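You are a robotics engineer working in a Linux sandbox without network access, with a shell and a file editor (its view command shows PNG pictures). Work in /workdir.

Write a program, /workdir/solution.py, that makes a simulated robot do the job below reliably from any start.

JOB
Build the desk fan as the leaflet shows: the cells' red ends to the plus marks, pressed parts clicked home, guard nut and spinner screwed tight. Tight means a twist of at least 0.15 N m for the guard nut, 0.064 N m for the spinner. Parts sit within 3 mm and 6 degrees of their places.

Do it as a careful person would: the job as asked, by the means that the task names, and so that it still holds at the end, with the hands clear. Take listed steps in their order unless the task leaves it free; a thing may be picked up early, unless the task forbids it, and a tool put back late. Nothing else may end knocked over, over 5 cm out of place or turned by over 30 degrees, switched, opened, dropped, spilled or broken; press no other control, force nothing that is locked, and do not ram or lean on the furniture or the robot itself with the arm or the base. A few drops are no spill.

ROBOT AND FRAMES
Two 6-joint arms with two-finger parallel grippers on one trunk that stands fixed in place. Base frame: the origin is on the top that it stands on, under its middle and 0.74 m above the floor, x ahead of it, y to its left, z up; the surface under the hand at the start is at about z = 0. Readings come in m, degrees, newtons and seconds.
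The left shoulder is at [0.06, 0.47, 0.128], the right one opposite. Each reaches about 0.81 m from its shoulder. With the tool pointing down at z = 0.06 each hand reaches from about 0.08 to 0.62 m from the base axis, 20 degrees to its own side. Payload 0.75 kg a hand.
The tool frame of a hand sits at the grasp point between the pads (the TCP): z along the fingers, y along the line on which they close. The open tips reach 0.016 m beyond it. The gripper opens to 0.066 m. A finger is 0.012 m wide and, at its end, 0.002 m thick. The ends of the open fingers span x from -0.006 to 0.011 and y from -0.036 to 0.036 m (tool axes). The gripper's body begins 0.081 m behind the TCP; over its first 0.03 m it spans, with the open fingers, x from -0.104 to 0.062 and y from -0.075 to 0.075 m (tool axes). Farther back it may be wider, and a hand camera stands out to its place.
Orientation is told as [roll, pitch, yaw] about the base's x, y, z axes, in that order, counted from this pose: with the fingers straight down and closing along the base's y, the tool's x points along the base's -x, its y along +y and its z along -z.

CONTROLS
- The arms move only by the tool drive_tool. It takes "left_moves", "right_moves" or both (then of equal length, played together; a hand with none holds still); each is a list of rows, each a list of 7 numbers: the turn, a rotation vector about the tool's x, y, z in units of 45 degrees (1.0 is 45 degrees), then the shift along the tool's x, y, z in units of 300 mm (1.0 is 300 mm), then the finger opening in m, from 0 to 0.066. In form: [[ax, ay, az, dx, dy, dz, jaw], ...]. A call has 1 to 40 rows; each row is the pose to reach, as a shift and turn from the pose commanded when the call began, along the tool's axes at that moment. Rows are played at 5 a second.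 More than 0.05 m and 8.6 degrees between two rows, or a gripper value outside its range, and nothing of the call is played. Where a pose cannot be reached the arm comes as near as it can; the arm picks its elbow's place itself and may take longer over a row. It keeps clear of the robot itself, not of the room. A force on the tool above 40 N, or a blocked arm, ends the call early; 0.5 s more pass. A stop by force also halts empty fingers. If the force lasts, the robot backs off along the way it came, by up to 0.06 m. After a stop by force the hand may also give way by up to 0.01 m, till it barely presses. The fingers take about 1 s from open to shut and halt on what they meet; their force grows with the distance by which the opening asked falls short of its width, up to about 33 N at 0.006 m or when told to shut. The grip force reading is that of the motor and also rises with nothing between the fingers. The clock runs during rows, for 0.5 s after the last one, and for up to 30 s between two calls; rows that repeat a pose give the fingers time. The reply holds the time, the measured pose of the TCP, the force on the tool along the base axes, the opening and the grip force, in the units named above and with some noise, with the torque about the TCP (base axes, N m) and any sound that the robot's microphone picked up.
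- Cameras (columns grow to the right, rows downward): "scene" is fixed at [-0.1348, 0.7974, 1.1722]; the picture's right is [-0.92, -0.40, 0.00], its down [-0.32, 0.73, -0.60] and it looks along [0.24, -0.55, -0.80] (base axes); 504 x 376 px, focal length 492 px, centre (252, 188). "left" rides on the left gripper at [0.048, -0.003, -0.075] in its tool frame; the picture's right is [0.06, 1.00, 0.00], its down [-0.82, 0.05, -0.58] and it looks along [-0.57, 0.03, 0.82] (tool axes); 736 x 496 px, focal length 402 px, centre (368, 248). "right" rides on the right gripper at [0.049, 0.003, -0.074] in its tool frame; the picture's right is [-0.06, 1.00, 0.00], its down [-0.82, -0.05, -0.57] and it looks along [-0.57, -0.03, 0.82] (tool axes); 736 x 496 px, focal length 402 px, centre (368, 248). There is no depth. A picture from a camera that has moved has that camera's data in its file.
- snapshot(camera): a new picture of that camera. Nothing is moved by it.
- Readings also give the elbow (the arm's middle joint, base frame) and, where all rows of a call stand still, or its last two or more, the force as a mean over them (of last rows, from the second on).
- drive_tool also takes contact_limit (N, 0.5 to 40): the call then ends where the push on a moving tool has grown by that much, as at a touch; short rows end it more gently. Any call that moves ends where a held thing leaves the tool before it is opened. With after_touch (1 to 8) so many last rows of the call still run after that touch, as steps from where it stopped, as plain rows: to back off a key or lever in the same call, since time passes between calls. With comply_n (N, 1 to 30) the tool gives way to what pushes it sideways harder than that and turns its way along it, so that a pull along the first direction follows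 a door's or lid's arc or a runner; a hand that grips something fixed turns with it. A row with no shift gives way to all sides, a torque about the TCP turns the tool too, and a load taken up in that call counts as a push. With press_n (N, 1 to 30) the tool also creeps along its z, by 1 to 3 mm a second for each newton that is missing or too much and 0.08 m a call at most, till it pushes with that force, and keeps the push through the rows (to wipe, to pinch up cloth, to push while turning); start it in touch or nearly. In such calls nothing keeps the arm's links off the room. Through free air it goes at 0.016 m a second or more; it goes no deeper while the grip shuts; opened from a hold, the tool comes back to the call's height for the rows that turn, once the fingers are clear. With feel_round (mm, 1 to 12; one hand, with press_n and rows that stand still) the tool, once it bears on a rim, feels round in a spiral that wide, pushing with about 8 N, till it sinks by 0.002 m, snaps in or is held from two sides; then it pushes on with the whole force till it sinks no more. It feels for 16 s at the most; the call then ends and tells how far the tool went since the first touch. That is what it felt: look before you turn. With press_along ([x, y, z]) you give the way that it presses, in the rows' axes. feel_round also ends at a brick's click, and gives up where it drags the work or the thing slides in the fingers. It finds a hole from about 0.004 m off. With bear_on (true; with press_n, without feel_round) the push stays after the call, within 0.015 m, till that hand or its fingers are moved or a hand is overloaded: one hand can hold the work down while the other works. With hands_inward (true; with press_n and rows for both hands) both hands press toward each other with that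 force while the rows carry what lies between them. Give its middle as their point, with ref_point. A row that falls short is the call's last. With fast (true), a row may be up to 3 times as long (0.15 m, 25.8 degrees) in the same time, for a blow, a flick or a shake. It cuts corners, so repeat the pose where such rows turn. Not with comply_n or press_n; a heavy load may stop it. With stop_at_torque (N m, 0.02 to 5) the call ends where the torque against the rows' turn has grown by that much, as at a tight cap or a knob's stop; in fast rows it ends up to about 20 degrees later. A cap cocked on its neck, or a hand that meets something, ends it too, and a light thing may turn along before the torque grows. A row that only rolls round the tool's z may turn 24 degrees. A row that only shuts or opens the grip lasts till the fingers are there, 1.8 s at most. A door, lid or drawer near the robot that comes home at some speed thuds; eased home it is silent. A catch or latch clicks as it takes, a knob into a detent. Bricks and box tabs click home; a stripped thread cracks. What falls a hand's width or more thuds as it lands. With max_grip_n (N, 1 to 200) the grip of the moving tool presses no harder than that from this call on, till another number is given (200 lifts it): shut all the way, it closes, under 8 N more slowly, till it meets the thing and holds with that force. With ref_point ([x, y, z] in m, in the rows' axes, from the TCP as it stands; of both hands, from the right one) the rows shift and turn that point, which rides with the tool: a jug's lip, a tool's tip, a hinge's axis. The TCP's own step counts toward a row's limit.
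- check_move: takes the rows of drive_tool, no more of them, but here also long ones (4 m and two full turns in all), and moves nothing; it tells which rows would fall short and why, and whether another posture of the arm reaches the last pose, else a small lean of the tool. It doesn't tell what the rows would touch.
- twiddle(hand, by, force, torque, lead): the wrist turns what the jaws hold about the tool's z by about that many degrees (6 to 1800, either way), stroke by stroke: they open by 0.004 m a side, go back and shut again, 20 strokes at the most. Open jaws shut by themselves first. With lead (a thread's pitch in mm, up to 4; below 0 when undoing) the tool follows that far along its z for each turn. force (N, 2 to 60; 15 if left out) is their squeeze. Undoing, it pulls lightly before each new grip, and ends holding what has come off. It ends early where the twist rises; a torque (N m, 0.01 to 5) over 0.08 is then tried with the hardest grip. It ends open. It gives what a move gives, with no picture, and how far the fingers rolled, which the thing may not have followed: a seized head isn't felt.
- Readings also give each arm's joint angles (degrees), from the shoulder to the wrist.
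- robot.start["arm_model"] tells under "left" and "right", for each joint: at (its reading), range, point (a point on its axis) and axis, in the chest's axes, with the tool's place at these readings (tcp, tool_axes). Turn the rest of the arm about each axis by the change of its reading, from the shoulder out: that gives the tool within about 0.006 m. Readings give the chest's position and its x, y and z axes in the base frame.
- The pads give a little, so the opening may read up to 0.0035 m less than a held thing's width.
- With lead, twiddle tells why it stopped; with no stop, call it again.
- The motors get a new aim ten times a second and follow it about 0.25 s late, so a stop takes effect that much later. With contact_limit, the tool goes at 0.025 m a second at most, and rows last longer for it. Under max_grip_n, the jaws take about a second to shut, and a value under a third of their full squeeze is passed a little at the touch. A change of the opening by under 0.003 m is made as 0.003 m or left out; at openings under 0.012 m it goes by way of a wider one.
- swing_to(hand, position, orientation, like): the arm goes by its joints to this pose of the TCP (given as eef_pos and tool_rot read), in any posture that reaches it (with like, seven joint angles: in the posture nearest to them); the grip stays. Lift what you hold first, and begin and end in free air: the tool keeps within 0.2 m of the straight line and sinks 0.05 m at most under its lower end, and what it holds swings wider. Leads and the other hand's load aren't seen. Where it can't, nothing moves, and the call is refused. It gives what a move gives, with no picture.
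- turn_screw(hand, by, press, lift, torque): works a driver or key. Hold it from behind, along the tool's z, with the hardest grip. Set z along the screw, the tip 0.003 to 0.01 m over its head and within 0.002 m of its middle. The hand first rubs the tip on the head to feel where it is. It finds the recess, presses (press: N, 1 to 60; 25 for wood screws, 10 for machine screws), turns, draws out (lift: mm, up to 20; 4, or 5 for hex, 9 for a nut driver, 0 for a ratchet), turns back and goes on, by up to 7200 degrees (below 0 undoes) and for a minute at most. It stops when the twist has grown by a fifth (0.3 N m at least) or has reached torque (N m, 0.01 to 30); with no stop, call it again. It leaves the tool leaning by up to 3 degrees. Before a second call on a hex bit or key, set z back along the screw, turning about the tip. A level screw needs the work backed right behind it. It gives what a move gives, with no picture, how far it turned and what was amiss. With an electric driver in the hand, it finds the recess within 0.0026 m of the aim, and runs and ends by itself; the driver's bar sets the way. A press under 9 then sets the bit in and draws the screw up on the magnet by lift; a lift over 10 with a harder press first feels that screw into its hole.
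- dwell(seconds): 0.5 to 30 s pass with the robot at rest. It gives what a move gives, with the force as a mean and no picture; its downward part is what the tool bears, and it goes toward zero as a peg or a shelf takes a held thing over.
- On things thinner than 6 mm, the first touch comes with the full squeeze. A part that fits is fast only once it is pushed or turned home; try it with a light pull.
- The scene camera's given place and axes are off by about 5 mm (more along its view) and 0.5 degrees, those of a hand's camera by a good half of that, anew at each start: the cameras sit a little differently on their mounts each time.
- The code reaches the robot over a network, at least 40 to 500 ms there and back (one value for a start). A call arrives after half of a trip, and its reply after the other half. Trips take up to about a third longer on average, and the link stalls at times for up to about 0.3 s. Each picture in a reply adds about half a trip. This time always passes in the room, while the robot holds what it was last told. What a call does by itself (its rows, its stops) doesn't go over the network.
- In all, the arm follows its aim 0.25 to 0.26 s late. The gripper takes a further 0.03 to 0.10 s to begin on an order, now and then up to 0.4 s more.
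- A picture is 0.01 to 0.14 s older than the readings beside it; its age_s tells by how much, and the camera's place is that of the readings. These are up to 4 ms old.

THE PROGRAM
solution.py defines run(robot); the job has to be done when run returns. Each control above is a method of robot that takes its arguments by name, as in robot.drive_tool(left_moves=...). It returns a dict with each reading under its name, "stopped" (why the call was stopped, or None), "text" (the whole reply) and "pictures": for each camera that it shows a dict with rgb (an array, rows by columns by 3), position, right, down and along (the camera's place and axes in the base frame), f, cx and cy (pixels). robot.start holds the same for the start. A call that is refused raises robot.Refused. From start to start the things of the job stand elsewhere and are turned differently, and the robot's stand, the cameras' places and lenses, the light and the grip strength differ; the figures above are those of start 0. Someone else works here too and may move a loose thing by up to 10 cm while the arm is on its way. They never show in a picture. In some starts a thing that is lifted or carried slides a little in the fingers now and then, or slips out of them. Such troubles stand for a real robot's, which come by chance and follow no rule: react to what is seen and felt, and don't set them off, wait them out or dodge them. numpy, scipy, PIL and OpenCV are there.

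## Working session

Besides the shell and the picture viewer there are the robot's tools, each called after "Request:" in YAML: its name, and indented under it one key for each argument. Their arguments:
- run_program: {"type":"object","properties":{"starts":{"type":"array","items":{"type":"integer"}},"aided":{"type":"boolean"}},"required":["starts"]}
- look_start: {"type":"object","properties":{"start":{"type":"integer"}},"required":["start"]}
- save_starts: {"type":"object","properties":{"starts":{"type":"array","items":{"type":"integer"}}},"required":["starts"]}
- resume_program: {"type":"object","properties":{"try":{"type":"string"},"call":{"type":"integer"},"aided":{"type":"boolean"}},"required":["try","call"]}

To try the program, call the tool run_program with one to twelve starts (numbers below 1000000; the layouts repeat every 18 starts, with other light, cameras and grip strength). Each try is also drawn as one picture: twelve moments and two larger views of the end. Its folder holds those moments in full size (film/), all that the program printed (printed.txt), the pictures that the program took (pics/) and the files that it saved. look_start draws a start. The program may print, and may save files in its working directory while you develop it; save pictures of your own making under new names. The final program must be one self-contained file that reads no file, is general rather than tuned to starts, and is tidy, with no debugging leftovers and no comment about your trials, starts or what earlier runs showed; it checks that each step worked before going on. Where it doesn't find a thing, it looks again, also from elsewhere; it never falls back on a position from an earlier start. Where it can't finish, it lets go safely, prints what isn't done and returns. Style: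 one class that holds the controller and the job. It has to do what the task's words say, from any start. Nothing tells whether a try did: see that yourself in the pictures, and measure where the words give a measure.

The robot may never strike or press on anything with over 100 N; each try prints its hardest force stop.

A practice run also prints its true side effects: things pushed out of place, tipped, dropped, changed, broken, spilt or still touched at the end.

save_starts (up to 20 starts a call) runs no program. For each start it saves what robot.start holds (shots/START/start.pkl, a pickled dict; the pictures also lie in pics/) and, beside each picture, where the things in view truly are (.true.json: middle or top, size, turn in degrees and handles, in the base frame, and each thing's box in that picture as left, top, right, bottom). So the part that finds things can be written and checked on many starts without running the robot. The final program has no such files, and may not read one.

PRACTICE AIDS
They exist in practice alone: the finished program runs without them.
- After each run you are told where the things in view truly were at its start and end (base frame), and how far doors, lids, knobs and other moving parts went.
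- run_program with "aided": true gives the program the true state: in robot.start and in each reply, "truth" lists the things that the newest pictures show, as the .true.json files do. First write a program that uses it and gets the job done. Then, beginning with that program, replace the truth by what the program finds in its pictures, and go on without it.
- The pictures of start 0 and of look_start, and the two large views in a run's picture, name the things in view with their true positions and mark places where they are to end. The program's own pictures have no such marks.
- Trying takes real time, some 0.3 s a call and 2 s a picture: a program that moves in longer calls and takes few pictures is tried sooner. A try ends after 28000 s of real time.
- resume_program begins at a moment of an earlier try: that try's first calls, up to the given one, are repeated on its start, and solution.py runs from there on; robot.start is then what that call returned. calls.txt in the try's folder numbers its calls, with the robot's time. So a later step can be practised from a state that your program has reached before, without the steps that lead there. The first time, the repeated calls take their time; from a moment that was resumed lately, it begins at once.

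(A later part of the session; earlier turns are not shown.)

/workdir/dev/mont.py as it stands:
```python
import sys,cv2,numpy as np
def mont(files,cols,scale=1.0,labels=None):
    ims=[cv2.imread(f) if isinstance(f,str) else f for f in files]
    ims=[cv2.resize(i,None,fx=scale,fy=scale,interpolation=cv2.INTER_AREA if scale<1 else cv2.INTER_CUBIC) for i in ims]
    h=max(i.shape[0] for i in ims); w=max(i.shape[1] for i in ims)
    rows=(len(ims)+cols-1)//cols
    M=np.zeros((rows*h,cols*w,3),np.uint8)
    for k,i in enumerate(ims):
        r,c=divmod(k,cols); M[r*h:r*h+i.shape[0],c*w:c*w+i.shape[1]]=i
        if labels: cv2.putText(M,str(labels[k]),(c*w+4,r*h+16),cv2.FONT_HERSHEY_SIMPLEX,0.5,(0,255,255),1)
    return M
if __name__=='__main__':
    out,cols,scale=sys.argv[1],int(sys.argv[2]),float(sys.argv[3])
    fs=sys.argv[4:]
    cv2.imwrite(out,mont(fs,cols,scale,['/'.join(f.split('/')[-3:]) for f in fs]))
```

View /workdir/dev/m1.png

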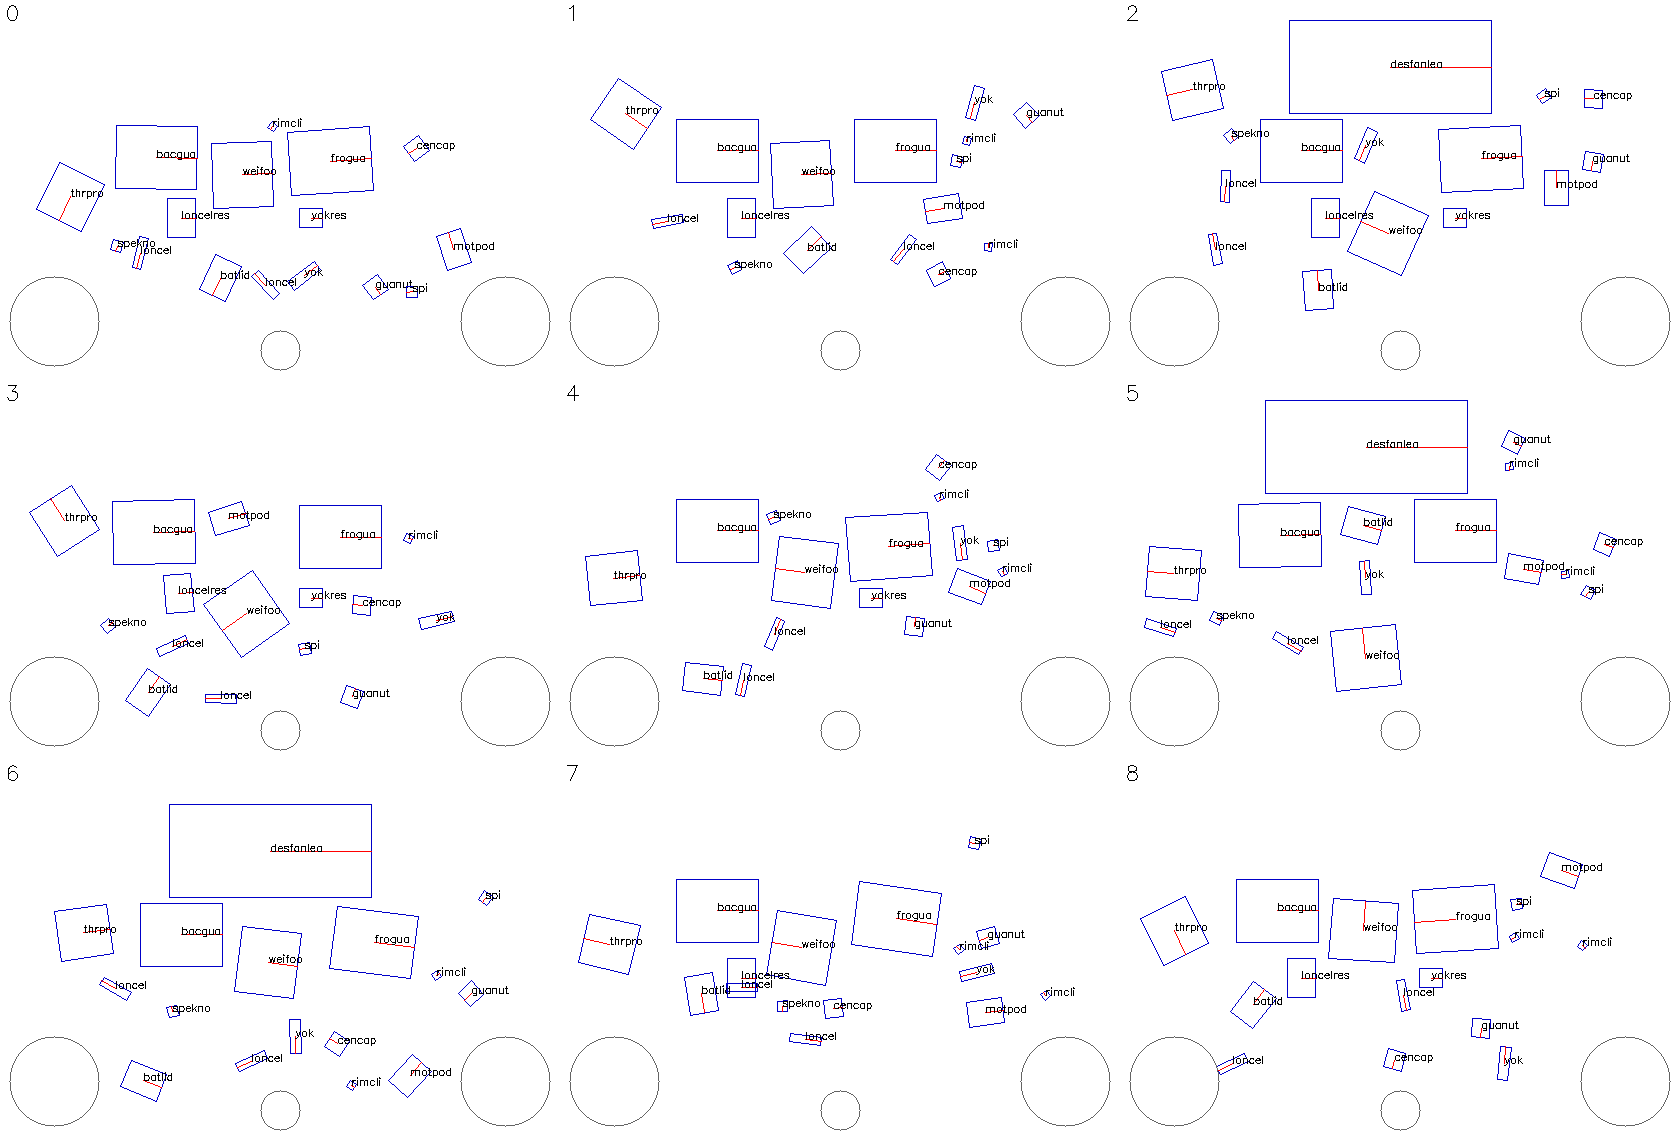

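View /workdir/dev/m2.png

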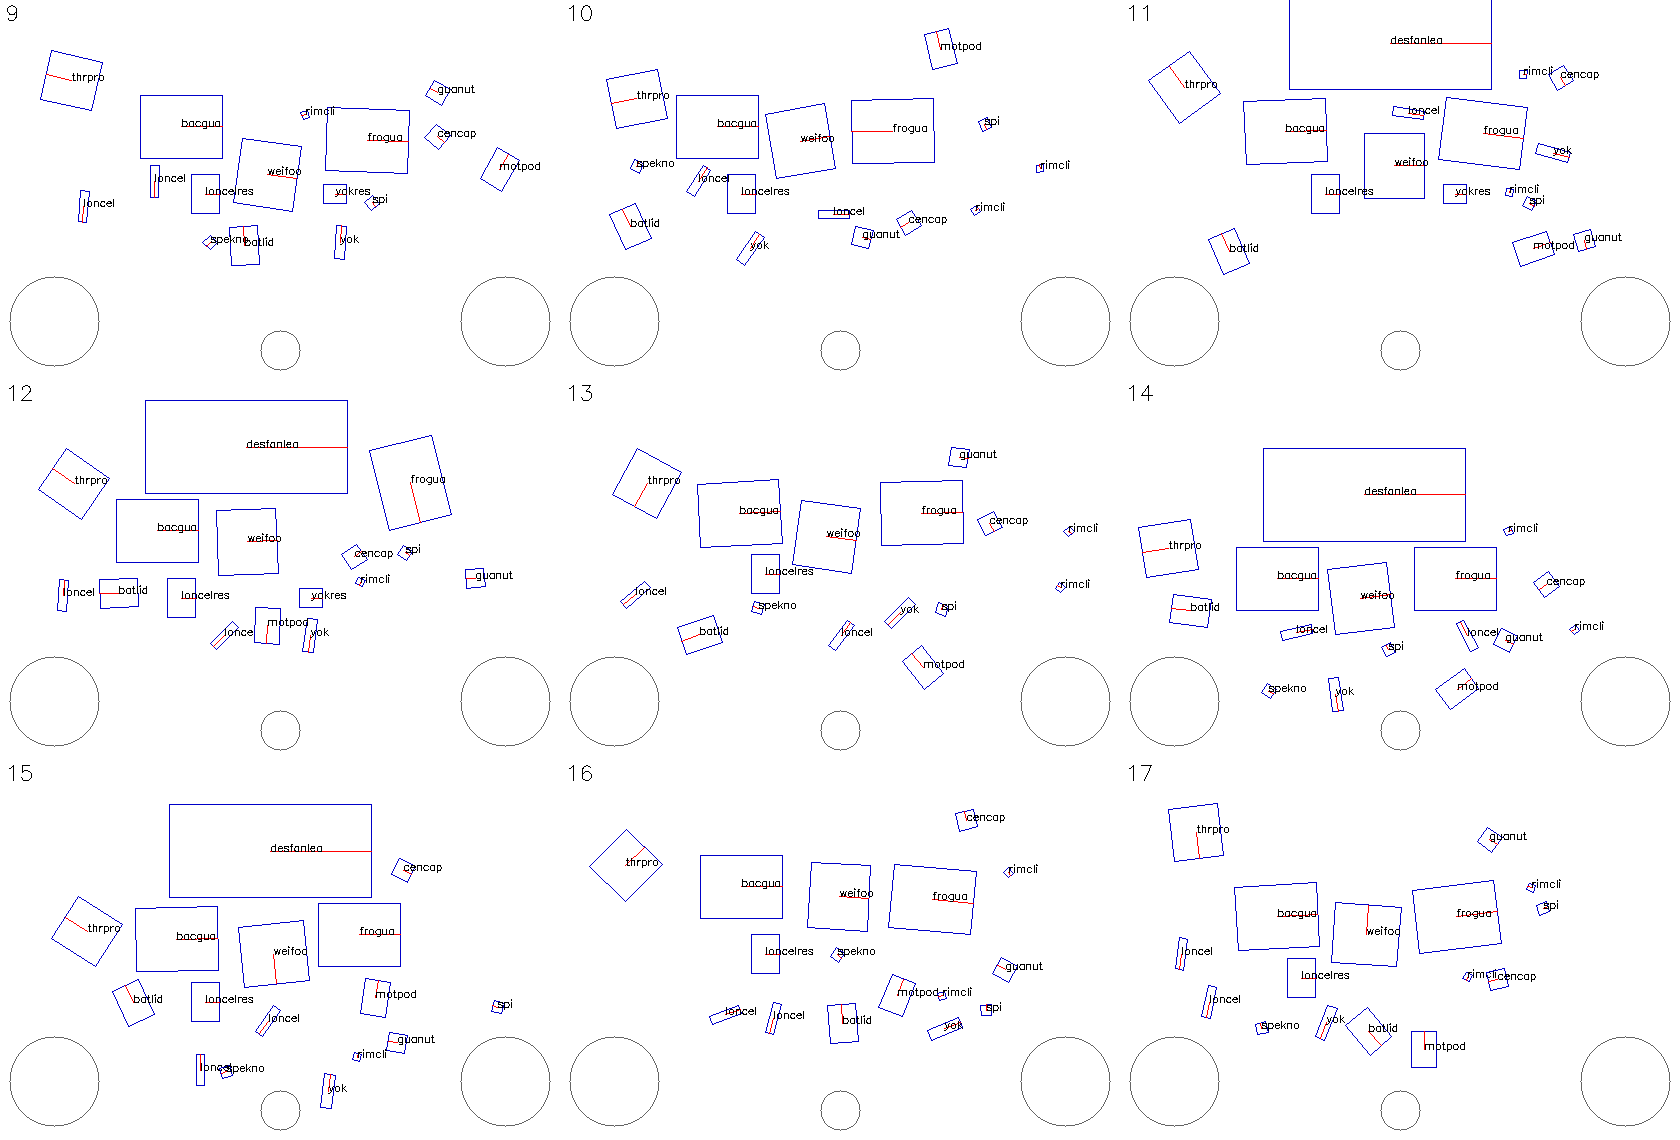

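```bash
cd /workdir; cat > dev/probe_lib.py <<'E'
import time, pickle, numpy as np, cv2
from scipy.spatial.transform import Rotation as Rot
R0=np.diag([-1.,1.,-1.])
def rpy2R(r): return Rot.from_euler('xyz',r,degrees=True).as_matrix()@R0
class P:
    def __init__(s,robot):
        s.r=robot; s.last=robot.start; s.n=0; s.log=[]
        s.cmd={h:s.pose(h) for h in('left','right')}; s.jaw={h:s.last[h+'_grip_width'] for h in('left','right')}
    def pose(s,h): return np.array(s.last[h+'_eef_pos']),rpy2R(s.last[h+'_tool_rot'])
    def go(s,h,p=None,R=None,jaw=None,step=0.03,hold=1,**kw):
        p0,Rc=s.cmd[h]
        p=p0 if p is None else np.array(p,float); R=Rc if R is None else R
        if jaw is not None: s.jaw[h]=jaw
        d=Rc.T@(p-p0); w=Rot.from_matrix(Rc.T@R).as_rotvec()
        n=int(max(1,np.ceil(np.linalg.norm(d)/step),np.ceil(np.degrees(np.linalg.norm(w))/8)))
        rows=[list(np.degrees(w)*k/n/45)+list(d*k/n/0.3)+[s.jaw[h]] for k in list(range(1,n+1))+[n]*hold]
        rows=[[float(x) for x in r] for r in rows]
        t=time.time()
        s.last=s.r.drive_tool(**{h+'_moves':rows},**kw)
        s.cmd[h]=(p,R)
        pm,Rm=s.pose(h)
        print(h,'t%.1f'%s.last['clock'],'real%.1f'%(time.time()-t),'err',np.round((pm-p)*1000,1),np.round(np.degrees(Rot.from_matrix(Rm@R.T).as_rotvec()),1),'F',s.last[h+'_ft_force'],s.last['stopped'],list(s.last.get('pictures',{})))
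        return s.last
    def snap(s,c,name):
        t=time.time()
        r=s.r.snapshot(camera=c); p=dict(r['pictures'][c])
        rd={k:v for k,v in r.items() if k!='pictures'}
        pickle.dump(dict(pic=p,read=rd,last={k:v for k,v in s.last.items() if k!='pictures'},cam=c),open(name+'.pkl','wb'))
        cv2.imwrite(name+'.png',p['rgb'][...,::-1])
        print('snap',name,'real%.1f'%(time.time()-t))
        return r
E
cat dev/probe_lib.py > solution.py; cat >> solution.py <<'E'
def run(robot):
    import os,sys
    print(os.getcwd(),os.cpu_count(),sys.version,[a for a in dir(robot) if not a.startswith('_')])
    s=P(robot)
    r=s.go('right',[0.25,-0.35,0.3],rpy2R([0,0,0]))
    print(r['text']); print({k:type(v) for k,v in r.items()}, type(r['pictures']))
    k=0
    R=rpy2R([0,-35,0])
    for z,x in((0.10,0.42),(0.18,0.475),(0.26,0.53)):
        for y in (0.19,0.07,-0.05):
            s.go('left',[x,y,z+0.06],R)
            r=s.snap('left','leaf%d'%k); k+=1
    print(r['text'])
    s.snap('scene','sc')
    print(robot.check_move(left_moves=[[0,0,0,-1,0,0,0.066]])['text'])
E
```

```text
(no output)
```

Request:
run_program:
  starts: [0]
  aided: true

```text
start 0: the program ran to its end; ended at 19 s after 21 calls; force stops 0; side effects: none; picture: runs/002_start0/film.png
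truly, at the start (base frame, m): weighted foot middle [0.365, 0.078, 0.017], turned -88.0 degrees; back guard middle [0.401, 0.257, 0.022], turned -91.0 degrees; three-blade propeller middle [0.319, 0.436, 0.01], turned 154.0 degrees; front guard middle [0.393, -0.105, 0.021], turned -86.0 degrees; long cell middle [0.202, 0.291, 0.009], turned 166.0 degrees; long cell middle [0.135, 0.03, 0.009], turned 43.0 degrees; battery lid middle [0.15, 0.124, 0.009], turned 155.0 degrees; speed knob middle [0.216, 0.339, 0.007], turned 164.0 degrees; yoke middle [0.155, -0.051, 0.029], turned -52.0 degrees; motor pod middle [0.209, -0.362, 0.044], turned 18.0 degrees; guard nut middle [0.131, -0.199, 0.006], turned -144.0 degrees; spinner middle [0.121, -0.275, 0.008], turned 92.0 degrees; rim clip middle [0.465, 0.015, 0.007], turned 144.0 degrees; centre cap middle [0.42, -0.284, 0.005], turned 126.0 degrees; long cell rest middle [0.275, 0.205, 0.004], turned -90.0 degrees; yoke rest middle [0.275, -0.065, 0.006], turned -90.0 degrees
truly, at the end (base frame, m): weighted foot middle [0.365, 0.078, 0.017], turned -88.0 degrees; back guard middle [0.401, 0.257, 0.022], turned -91.0 degrees; three-blade propeller middle [0.319, 0.436, 0.01], turned 154.0 degrees; front guard middle [0.393, -0.105, 0.021], turned -86.0 degrees; long cell middle [0.135, 0.03, 0.009], turned 43.0 degrees; battery lid middle [0.15, 0.124, 0.009], turned 155.0 degrees; speed knob middle [0.216, 0.339, 0.007], turned 164.0 degrees; yoke middle [0.155, -0.051, 0.029], turned -52.0 degrees; motor pod middle [0.209, -0.362, 0.044], turned 18.0 degrees; guard nut middle [0.131, -0.199, 0.006], turned -144.0 degrees; spinner middle [0.121, -0.275, 0.008], turned 92.0 degrees; rim clip middle [0.246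, -0.142, 0.007], turned 133.0 degrees; centre cap middle [0.42, -0.284, 0.005], turned 126.0 degrees; desk fan leaflet middle [0.589, 0.07, 0.133], turned -90.0 degrees; yoke rest middle [0.275, -0.065, 0.006], turned -90.0 degrees; long cell rest middle [0.275, 0.205, 0.004], turned -90.0 degrees
 0.0
left_joint angles: [52.4, 20.0, 0.0, 65.2, 0.0, 95.4, 52.4]
left_elbow: [0.1571, 0.3441, 0.3901]
right_eef_pos: [0.2538, -0.3466, 0.299]
right_tool_rot: [-0.1, 0.2, -0.1]
right_ft_force: [8.3, 6.2, 6.6]
right_moment: [0.09, -0.28, -0.03]
right_grip_width: 0.066
right_finger_force: 0.1
right_joint angles: [32.5, -22.7, 0.0, 99.0, 0.0, 104.0, 32.6]
right_elbow: [0.0091, -0.5031, 0.4278]
right joints allow a turn about the tool's z of: [140.0, -200.0]
chest position: [0.0, -0.0001, 0.1279]
chest axes: [[1.0, 0.0, 0.0], [0.0, 1.0, 0.0], [0.0, 0.0, 1.0]]
{'stopped': <class 'NoneType'>, 'text': <class 'str'>, 'clock': <class 'float'>, 'left_eef_pos': <class 'list'>, 'left_tool_rot': <class 'list'>, 'left_ft_force': <class 'list'>, 'left_moment': <class 'list'>, 'left_grip_width': <class 'float'>, 'left_finger_force': <class 'float'>, 'left_joint angles': <class 'list'>, 'left_elbow': <class 'list'>, 'right_eef_pos': <class 'list'>, 'right_tool_rot': <class 'list'>, 'right_ft_force': <class 'list'>, 'right_moment': <class 'list'>, 'right_grip_width': <class 'float'>, 'right_finger_force': <class 'float'>, 'right_joint angles': <class 'list'>, 'right_elbow': <class 'list'>, "right joints allow a turn about the tool's z of": <class 'list'>, 'chest position': <class 'list'>, 'chest axes': <class 'list'>, 'truth': <class 'list'>, 'pictures': <class 'dict'>} <class 'dict'>
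left t3.6 real0.6 err [ 0.1 -2.7 -8. ] [ 0.9  1.1 -0.2] F [9.3, -11.8, 0.3] None []
snap leaf0 real0.6
left t5.3 real0.6 err [-0.2  2.7  5.5] [-0.2 -0.2 -0. ] F [-8.4, 13.8, -3.1] None []
snap leaf1 real0.6
left t7.1 real0.6 err [ 1.6  3.5 11.1] [-0.9 -0.6  0.1] F [-3.5, 10.3, -0.2] None []
snap leaf2 real0.6
left t9.9 real1.3 err [  1.3   0.9 -11.2] [0.7 1.2 0.1] F [10.8, -12.9, 3.6] None []
snap leaf3 real0.6
left t11.6 real0.6 err [-0.9  7.1  3.4] [-0.3  0.1 -0. ] F [-11.9, 16.4, -8.5] None []
snap leaf4 real0.6
left t12.9 real0.5 err [ 0.6 73.8  8.5] [-1.1 -0.3  0.1] F [-1.8, 6.1, 0.5] None []
snap leaf5 real0.6
left t15.7 real1.0 err [  4.3  69.9 -12.3] [0.3 1.7 0. ] F [15.3, -11.3, 8.3] None []
snap leaf6 real0.6
left t17.4 real0.6 err [-1.2 73.9  3.6] [-0.5  0.2 -0.1] F [-15.2, 15.5, -12.2] None []
snap leaf7 real0.6
left t18.3 real0.4 err [ -2.4 182.1   3.7] [-0.7 -0.  -0. ] F [-4.4, 5.9, -2.6] None []
snap leaf8 real0.5
taken
snap sc real0.5
left hand would fall short: row 1 (row 1: the arm is stretched; short by 0.3 m and 0.0 degrees; no clear posture reaches the last pose from here)
```

```bash
cd /workdir; ls -R runs | head -80; head -c 1500 runs/002_start0/printed.txt; cat runs/002_start0/calls.txt | cut -c1-200 | head
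```

```text
runs:
002_start0

runs/002_start0:
calls.txt
film
film.png
leaf0.pkl
leaf0.png
leaf1.pkl
leaf1.png
leaf2.pkl
leaf2.png
leaf3.pkl
leaf3.png
leaf4.pkl
leaf4.png
leaf5.pkl
leaf5.png
leaf6.pkl
leaf6.png
leaf7.pkl
leaf7.png
leaf8.pkl
leaf8.png
pics
printed.txt
sc.pkl
sc.png
solution.py

runs/002_start0/film:
00_0s.png
01_0s.png
02_5s.png
03_5s.png
04_12s.png
05_12s.png
06_17s.png
07_17s.png
08_19s.png
09_19s.png
10_19s.png
11_19s.png

runs/002_start0/pics:
000_left.json
000_left.png
000_right.json
000_right.png
000_scene.json
000_scene.png
003_left.json
003_left.png
006_left.json
006_left.png
008_left.json
008_left.png
010_left.json
010_left.png
013_left.json
013_left.png
015_left.json
015_left.png
017_left.json
017_left.png
020_left.json
020_left.png
022_left.json
022_left.png
023_scene.json
023_scene.png
/workdir/runs/002_start0 2 3.13.15 (main, Aug  5 2026, 12:25:43) [GCC 15.3.0] ['Refused', 'start']
right t1.8 real0.7 err [ 3.8  3.4 -1. ] [-0.1  0.2 -0.1] F [8.3, 6.2, 6.6] None []
clock: 1.8
left_eef_pos: [0.3376, 0.109, 0.2154]
left_tool_rot: [0.4, 0.3, 0.0]
left_ft_force: [5.1, -6.8, 4.5]
left_moment: [0.17, 0.24, -0.03]
left_grip_width: 0.066
left_finger_force: 0.0
left_joint angles: [52.4, 20.0, 0.0, 65.2, 0.0, 95.4, 52.4]
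left_elbow: [0.1571, 0.3441, 0.3901]
right_eef_pos: [0.2538, -0.3466, 0.299]
right_tool_rot: [-0.1, 0.2, -0.1]
right_ft_force: [8.3, 6.2, 6.6]
right_moment: [0.09, -0.28, -0.03]
right_grip_width: 0.066
right_finger_force: 0.1
right_joint angles: [32.5, -22.7, 0.0, 99.0, 0.0, 104.0, 32.6]
right_elbow: [0.0091, -0.5031, 0.4278]
right joints allow a turn about the tool's z of: [140.0, -200.0]
chest position: [0.0, -0.0001, 0.1279]
chest axes: [[1.0, 0.0, 0.0], [0.0, 1.0, 0.0], [0.0, 0.0, 1.0]]
{'stopped': <class 'NoneType'>, 'text': <class 'str'>, 'clock': <class 'float'>, 'left_eef_pos': <class 'list'>, 'left_tool_rot': <class 'list'>, 'left_ft_force': <class 'list'>, 'left_moment': <class 'list'>, 'left_grip_width': <class 'float'>, 'left_finger_force': <class 'float'>, 'left_joint angles': <class 'list'>, 'left_elbow': <class 'list'>, 'right_eef_pos': <class 'list'>, 'right_tool_rot': <class 'list'>, 'right_ft_force': <class 'list'>, 'right_moment': <class 'list'>, 'right_grip_width': <class 'float'>, 'right_finger_force': <class 'float'>, 'right_join1 1.8 s drive_tool
2 3.6 s drive_tool
3 3.7 s snapshot
4 5.3 s drive_tool
5 5.4 s snapshot
6 7.1 s drive_tool
7 7.1 s snapshot
8 9.9 s drive_tool
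9 9.9 s snapshot
10 11.6 s drive_tool
```

View /workdir/runs/002_start0/film.png

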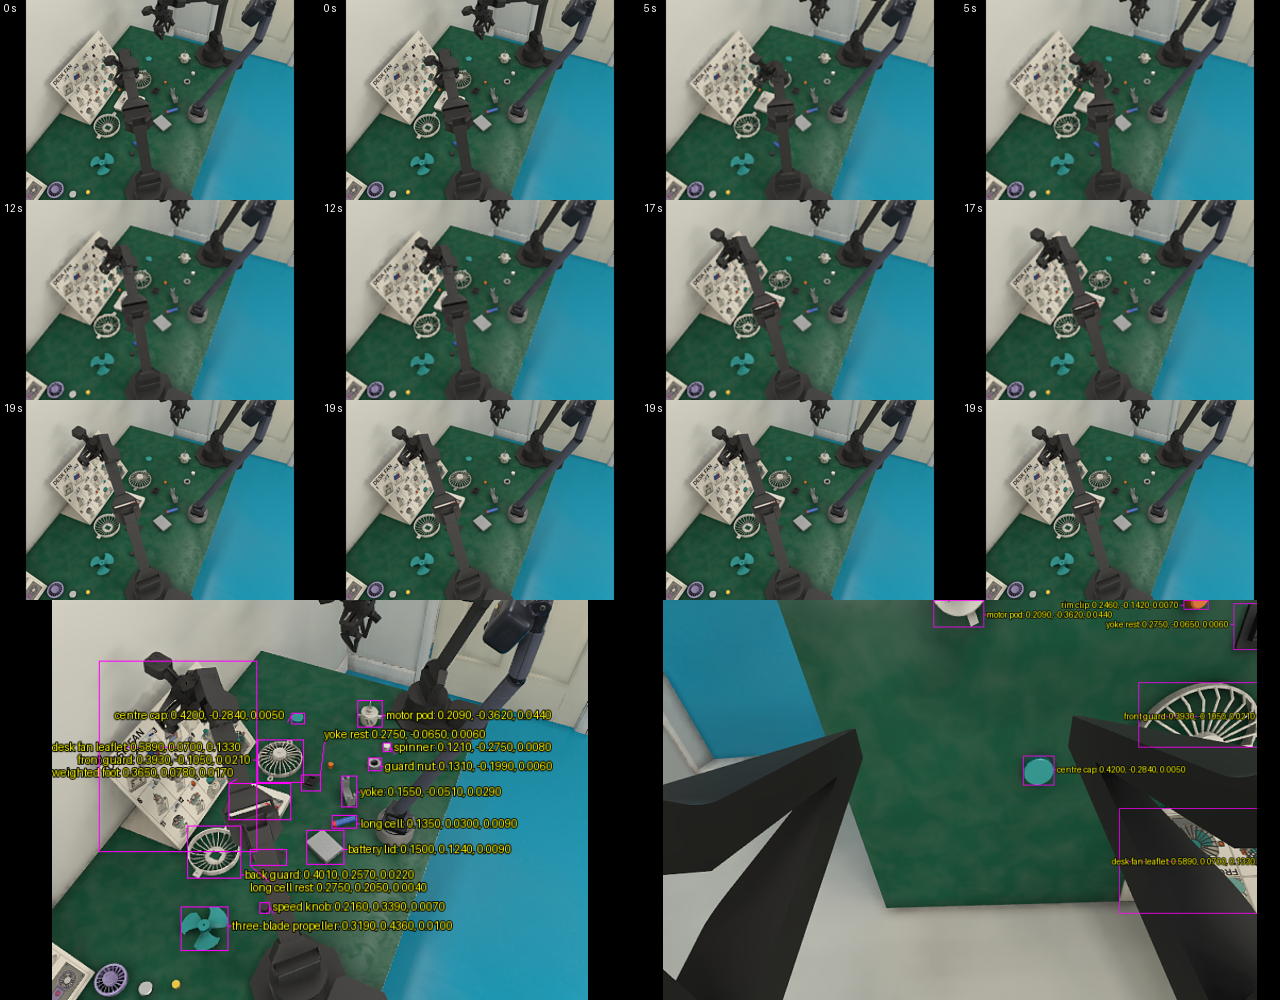

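```bash
cd /workdir; python3 - <<'E'
import cv2,sys
sys.path.insert(0,'dev'); from mont import mont
ims=[cv2.imread(f'runs/002_start0/leaf{k}.png')[::-1,::-1].copy() for k in (6,7,3,4,0,2)]
cv2.imwrite('dev/m1.png',mont(ims,2))
E
```

```text
(no output)
```

View /workdir/dev/m1.png

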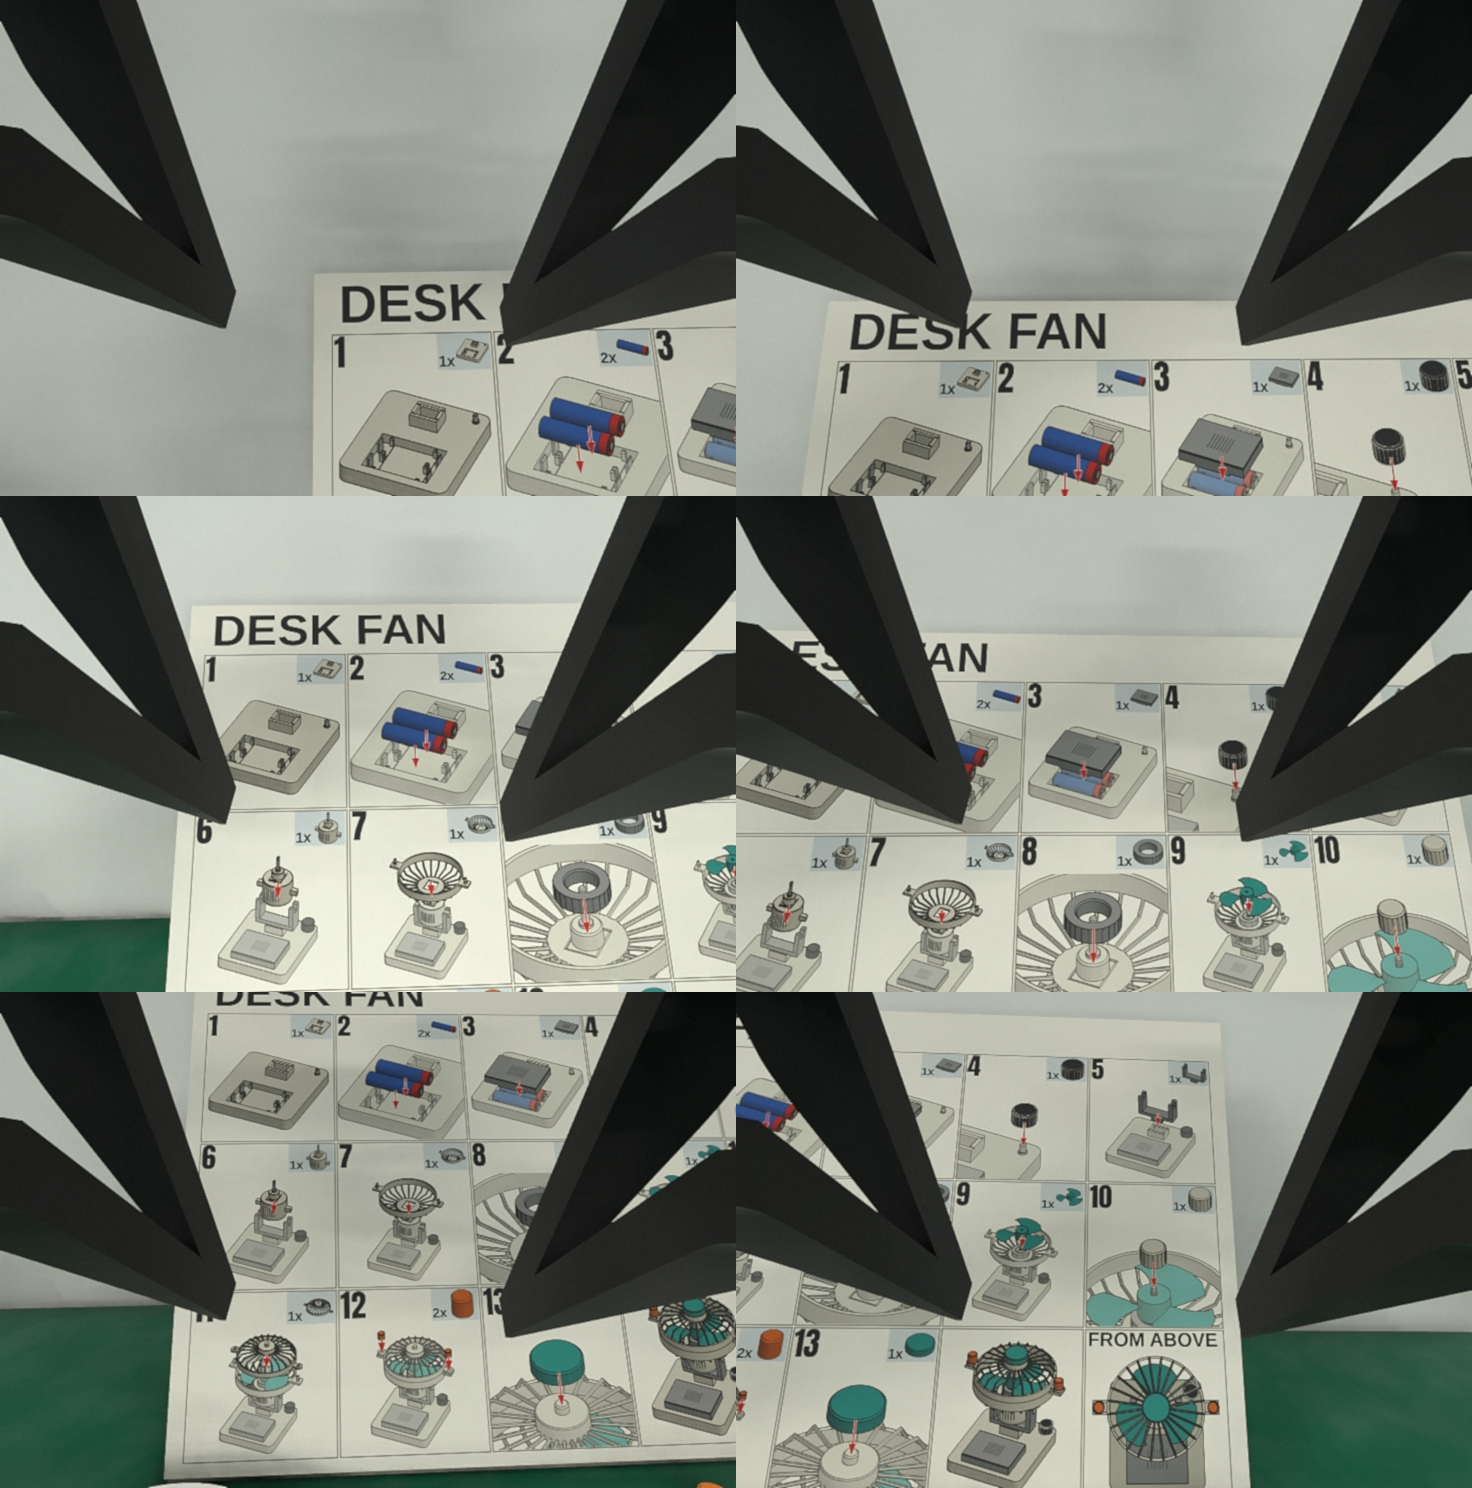

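```bash
cd /workdir
cat > dev/probe_lib.py <<'E'
import time, pickle, numpy as np, cv2
from scipy.spatial.transform import Rotation as Rot
R0=np.diag([-1.,1.,-1.])
def rpy2R(r): return Rot.from_euler('xyz',r,degrees=True).as_matrix()@R0
def rz(a): return Rot.from_euler('z',a,degrees=True).as_matrix()
def ry(a): return Rot.from_euler('y',a,degrees=True).as_matrix()
SH={'left':np.array([.06,.47,.128]),'right':np.array([.06,-.47,.128])}
L1,L2,L3,OFF=0.30585,0.3,0.1998,11.22
def fk(h,q):
    A=rz(q[0]); p=SH[h]+A@ry(q[1]+OFF)@[0,0,L1]; B=A@ry(q[1]+q[2]); p=p+B@[0,0,L2]
    R=B@rz(q[3])@ry(q[4])@rz(q[5]); return p+R[:,2]*L3,R
def ik(h,p,R):
    w=np.array(p)-R[:,2]*L3-SH[h]; az=np.degrees(np.arctan2(w[1],w[0])); r=np.hypot(w[0],w[1]); d=np.linalg.norm(w)
    c=(d*d-L1*L1-L2*L2)/(2*L1*L2)
    if abs(c)>1: return None
    e=np.arccos(c); a=np.arctan2(r,w[2])-np.arctan2(L2*np.sin(e),L1+L2*np.cos(e))
    q1=np.degrees(a)-OFF; q2=np.degrees(e)+OFF
    M=(rz(az)@ry(q1+q2)).T@R
    return np.r_[az,q1,q2,Rot.from_matrix(M).as_euler('ZYZ',degrees=True)]
LO=np.array([-175,-104,15,-175,-105,-173]); HI=np.array([175,70,178,175,125,173])
def ok(h,p,R):
    q=ik(h,p,R); return q is not None and (q>LO).all() and (q<HI).all() and abs(q[3])<80 and q[4]>12
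class P:
    def __init__(s,robot):
        s.r=robot; s.last=robot.start; s.n=0; s.log=[]; s.verbose=True
        s.cmd={h:s.pose(h) for h in('left','right')}; s.jaw={h:s.last[h+'_grip_width'] for h in('left','right')}
    def pose(s,h): return np.array(s.last[h+'_eef_pos']),rpy2R(s.last[h+'_tool_rot'])
    def play(s,h,poses,**kw):
        while poses:
            part,poses=poses[:40],poses[40:]
            p0,Rc=s.cmd[h]
            rows=[[float(x) for x in list(np.degrees(Rot.from_matrix(Rc.T@R).as_rotvec())/45)+list(Rc.T@(p-p0)/0.3)+[s.jaw[h]]] for p,R in part]
            s.last=s.r.drive_tool(**{h+'_moves':rows},**kw)
            s.cmd[h]=part[-1]
            s.log.append(dict(h=h,cmd=part,kw=kw,jaw=s.jaw[h],read={k:v for k,v in s.last.items() if k not in('pictures','truth')}))
        pm,Rm=s.pose(h); p,R=s.cmd[h]
        if s.verbose or s.last['stopped']: print(h,'t%.1f'%s.last['clock'],'at',np.round(pm*1000,1),'err',np.round((pm-p)*1000,1),np.round(np.degrees(Rot.from_matrix(Rm@R.T).as_rotvec()),1),'F',s.last[h+'_ft_force'],'w',s.last[h+'_grip_width'],s.last[h+'_finger_force'],s.last['stopped'],'|',s.last['text'].split('clock:')[0].strip())
        return s.last
    def go(s,h,p=None,R=None,jaw=None,step=0.03,hold=1,**kw):
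        p0,Rc=s.cmd[h]
        p=p0 if p is None else np.array(p,float); R=Rc if R is None else R
        if jaw is not None: s.jaw[h]=jaw
        w=Rot.from_matrix(Rc.T@R).as_rotvec()
        n=int(max(1,np.ceil(np.linalg.norm(p-p0)/step),np.ceil(np.degrees(np.linalg.norm(w))/8)))
        return s.play(h,[(p0+(p-p0)*k/n,Rc@Rot.from_rotvec(w*k/n).as_matrix()) for k in list(range(1,n+1))+[n]*hold],**kw)
    def goj(s,h,p,R,lift=0.0,jaw=None):
        """joint-space path with a lift in the middle"""
        if jaw is not None: s.jaw[h]=jaw
        q0=ik(h,*s.cmd[h]); q1=ik(h,p,R); T=np.linspace(0,1,200); ps=[]
        for t in T:
            pp,RR=fk(h,q0+(q1-q0)*t); up=np.array([0,0,lift*min(1,5*t,5*(1-t))])
            for f in(1,.7,.4,0):
                if ik(h,pp+up*f,RR) is not None: break
            ps.append((pp+up*f,RR))
        out=[];l=s.cmd[h]
        for k,(pp,RR) in enumerate(ps):
            if k==199 or np.linalg.norm(pp-l[0])>0.03 or np.degrees(Rot.from_matrix(l[1].T@RR).magnitude())>6.3: out.append((pp,RR)); l=(pp,RR)
        return s.play(h,out+[out[-1]])
    def snap(s,c,name,**extra):
        r=s.r.snapshot(camera=c); p=dict(r['pictures'][c])
        rd={k:v for k,v in r.items() if k!='pictures'}
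        pickle.dump(dict(pic=p,read=rd,last={k:v for k,v in s.last.items() if k!='pictures'},cam=c,**extra),open(name+'.pkl','wb'))
        cv2.imwrite(name+'.png',p['rgb'][...,::-1])
        return r
    def save(s): pickle.dump(s.log,open('log.pkl','wb'))
E
python3 - <<'E'
import sys; sys.path.insert(0,'dev')
from probe_lib import *
for i in range(4):
  s=pickle.load(open(f'shots/{i}/start.pkl','rb'))
  for h in('left','right'):
    print(np.round(ik(h,s[h+'_eef_pos'],rpy2R(s[h+'_tool_rot'])),2),s['arm_model'][h]['at'])
E
cat dev/probe_lib.py > solution.py; cat >> solution.py <<'E'
def run(robot):
    s=P(robot); s.verbose=False
    T=[t for t in robot.start['truth']]
    home={'left':np.array([0.25,0.45,0.25]),'right':np.array([0.25,-0.45,0.25])}
    for h in home: s.goj(h,home[h],rpy2R([0,0,0]))
    done=set()
    for t in T:
        n=t['name'].replace(' ','_').replace('-','_')
        if n in done or 'leaflet' in n: continue
        done.add(n)
        c=np.array(t['centre']); h='left' if c[1]>0.0 else 'right'
        top=t['foot_top_z'][1]; big=max(t['size'][:2])
        az=np.degrees(np.arctan2(*(c-SH[h])[1::-1]))
        k=0
        views=[(0,-150),(0,-90),(0,-30),(0,30),(0,90),(0,150),(30,0),(30,160),(-30,60),(-30,0),(-30,-60),(-40,0)]
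        for pitch,dy in views:
            R=rz(az+dy)@ry(pitch)@R0
            look=R@np.array([-.57,0,.82]); upv=-R@np.array([-.82,0,-.57])
            d=max(0.125,big*0.95+0.02)
            for tr in range(30):
                cam=np.array([c[0],c[1],top*0.7])-look*d-upv*d*(0.12 if big<0.09 else 0.25)
                p=cam-R@np.array([.048,0,-.075])
                if p[2]>max(top+0.035,0.065): break
                d+=0.005
            if not ok(h,p,R): continue
            body=[p+R@np.array([x,y,z]) for x in(-.104,.062) for y in(-.075,.075) for z in(-.081,-.13)]
            if any(b[2]<0.10 or (b[0]>0.47+0.7*b[2] and abs(b[1]-0.05)<0.26) or np.hypot(b[0],b[1])<0.07 for b in body): continue
            s.goj(h,p,R,lift=0.03 if k else 0.1)
            s.snap(h,f'{n}_{k}',thing=t); k+=1
        print(n,k)
        p,R=s.cmd[h]; 
        if ok(h,p+[0,0,.08],R): s.go(h,p+[0,0,.08])
        s.goj(h,home[h],rpy2R([0,0,0]))
    s.save()
E
```

```text
[-5.243e+01  1.992e+01  6.512e+01 -1.000e-02  9.559e+01 -5.253e+01] [52.44, 19.99, 0.0, 65.05, 0.02, 95.65, 52.44]
[ 4.9100e+01 -2.0600e+00  7.9670e+01 -4.0000e-02  1.0288e+02  4.8990e+01] [49.06, -2.03, 0.0, 79.67, -0.01, 102.93, 48.89]
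[-5.307e+01  2.316e+01  6.034e+01  2.000e-02  9.736e+01 -5.307e+01] [53.04, 23.15, 0.0, 60.37, 0.05, 97.34, 52.99]
[32.54 -5.01 93.57  0.1  91.97 32.44] [32.52, -5.01, 0.0, 93.6, 0.14, 92.0, 32.38]
[-5.5720e+01  3.9210e+01  3.2800e+01  1.0000e-02  1.0871e+02 -5.5620e+01] [55.72, 39.16, 0.0, 32.92, 0.01, 108.65, 55.63]
[20.65 -1.32 93.48 -0.11 88.41 20.45] [20.67, -1.31, 0.0, 93.51, -0.11, 88.39, 20.4]
[-5.100e+01  1.198e+01  7.671e+01  7.000e-02  9.203e+01 -5.099e+01] [51.0, 12.07, 0.0, 76.58, -0.04, 92.14, 50.95]
[51.96 17.33 68.92  0.15 94.38 51.87] [51.97, 17.28, 0.0, 69.0, 0.18, 94.34, 51.83]
```

Request:
run_program:
  starts: [2,4]
  aided: true

```text
start 2: the program crashed; ended at 0 s after 1 calls; force stops 0; side effects: none; picture: runs/003_start2/film.png
truly, at the start (base frame, m): weighted foot middle [0.243, 0.025, 0.017], turned 66.0 degrees; back guard middle [0.415, 0.205, 0.022], turned -90.0 degrees; three-blade propeller middle [0.542, 0.433, 0.01], turned 103.0 degrees; front guard middle [0.398, -0.169, 0.021], turned -87.0 degrees; long cell middle [0.21, 0.385, 0.009], turned 10.0 degrees; long cell middle [0.341, 0.364, 0.009], turned 178.0 degrees; battery lid middle [0.125, 0.17, 0.009], turned 4.0 degrees; speed knob middle [0.445, 0.352, 0.007], turned -139.0 degrees; yoke middle [0.426, 0.071, 0.029], turned 157.0 degrees; motor pod middle [0.338, -0.326, 0.044], turned 0.0 degrees; guard nut middle [0.392, -0.402, 0.006], turned 171.0 degrees; spinner middle [0.529, -0.3, 0.008], turned 127.0 degrees; centre cap middle [0.523, -0.403, 0.005], turned 89.0 degrees; long cell rest middle [0.275, 0.155, 0.004], turned -90.0 degrees; desk fan leaflet middle [0.589, 0.02, 0.133], turned -90.0 degrees; yoke rest middle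 [0.275, -0.115, 0.006], turned -90.0 degrees
truly, at the end (base frame, m): weighted foot middle [0.243, 0.025, 0.017], turned 66.0 degrees; back guard middle [0.415, 0.205, 0.022], turned -90.0 degrees; three-blade propeller middle [0.542, 0.433, 0.01], turned 103.0 degrees; front guard middle [0.398, -0.169, 0.021], turned -87.0 degrees; long cell middle [0.21, 0.385, 0.009], turned 10.0 degrees; long cell middle [0.341, 0.364, 0.009], turned 178.0 degrees; battery lid middle [0.125, 0.17, 0.009], turned 4.0 degrees; speed knob middle [0.445, 0.352, 0.007], turned -139.0 degrees; yoke middle [0.426, 0.071, 0.029], turned 157.0 degrees; motor pod middle [0.338, -0.326, 0.044], turned 0.0 degrees; guard nut middle [0.392, -0.402, 0.006], turned 171.0 degrees; spinner middle [0.529, -0.3, 0.008], turned 127.0 degrees; centre cap middle [0.523, -0.403, 0.005], turned 89.0 degrees; long cell rest middle [0.275, 0.155, 0.004], turned -90.0 degrees; desk fan leaflet middle [0.589, 0.02, 0.133], turned -90.0 degrees; yoke rest middle [0.275, -0.115, 0.006], turned -90.0 degrees
Traceback (most recent call last):
  File "solution.py", line 70, in run
    for h in home: s.goj(h,home[h],rpy2R([0,0,0]))
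                   ~~~~~^^^^^^^^^^^^^^^^^^^^^^^^^^
  File "solution.py", line 58, in goj
    return s.play(h,out+[out[-1]])
           ~~~~~~^^^^^^^^^^^^^^^^^
  File "solution.py", line 33, in play
    s.last=s.r.drive_tool(**{h+'_moves':rows},**kw)
           ~~~~~~~~~~~~~~^^^^^^^^^^^^^^^^^^^^^^^^^^
Refused: 0.0661 is not a number from 0 to 0.066

start 4: the program ran to its end; ended at 547 s after 292 calls; force stops 0; side effects: none; picture: runs/003_start4/film.png
truly, at the start (base frame, m): weighted foot middle [0.329, 0.073, 0.017], turned 83.0 degrees; back guard middle [0.415, 0.255, 0.022], turned -90.0 degrees; three-blade propeller middle [0.316, 0.471, 0.01], turned -84.0 degrees; front guard middle [0.382, -0.102, 0.021], turned -86.0 degrees; long cell middle [0.104, 0.201, 0.009], turned 167.0 degrees; long cell middle [0.2, 0.137, 0.009], turned -23.0 degrees; battery lid middle [0.107, 0.285, 0.009], turned -97.0 degrees; speed knob middle [0.442, 0.139, 0.007], turned 112.0 degrees; yoke middle [0.389, -0.25, 0.029], turned -173.0 degrees; motor pod middle [0.298, -0.269, 0.044], turned -111.0 degrees; guard nut middle [0.216, -0.155, 0.006], turned -6.0 degrees; spinner middle [0.384, -0.319, 0.008], turned -83.0 degrees; rim clip middle [0.33, -0.339, 0.007], turned -152.0 degrees; rim clip middle [0.485, -0.207, 0.007], turned -155.0 degrees; centre cap middle [0.547, -0.205, 0.005], turned -38.0 degrees; yoke rest middle [0.275, -0.065, 0.006], turned -90.0 degrees
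truly, at the end (base frame, m): weighted foot middle [0.329, 0.073, 0.017], turned 83.0 degrees; back guard middle [0.415, 0.255, 0.022], turned -90.0 degrees; three-blade propeller middle [0.316, 0.471, 0.01], turned -84.0 degrees; front guard middle [0.409, -0.145, 0.021], turned -88.0 degrees; long cell middle [0.104, 0.201, 0.009], turned 167.0 degrees; long cell middle [0.2, 0.137, 0.009], turned -23.0 degrees; battery lid middle [0.107, 0.285, 0.009], turned -97.0 degrees; speed knob middle [0.442, 0.139, 0.007], turned 112.0 degrees; yoke middle [0.389, -0.25, 0.029], turned -173.0 degrees; motor pod middle [0.299, -0.269, 0.044], turned -111.0 degrees; guard nut middle [0.216, -0.155, 0.006], turned -6.0 degrees; spinner middle [0.384, -0.319, 0.008], turned -83.0 degrees; rim clip middle [0.33, -0.339, 0.007], turned -152.0 degrees; rim clip middle [0.485, -0.207, 0.007], turned -155.0 degrees; centre cap middle [0.547, -0.205, 0.005], turned -38.0 degrees; scent pad middle [0.31, 0.58, 0.005], turned -90.0 degrees
weighted_foot 10
back_guard 11
three_blade_propeller 9
front_guard 11
long_cell 9
battery_lid 9
speed_knob 8
yoke 12
motor_pod 12
guard_nut 9
spinner 9
rim_clip 9
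centre_cap 4
yoke_rest 9
```

```bash
cd /workdir; sed -i "s/s.jaw={h:s.last\[h+'_grip_width'\]/s.jaw={h:min(0.066,s.last[h+'_grip_width'])/" dev/probe_lib.py; cd runs/003_start4; python3 ../../dev/mont.py ../../dev/m1.png 2 1.0 weighted_foot_{0,1,3,5,6,8}.png
```

```text
(no output)
```

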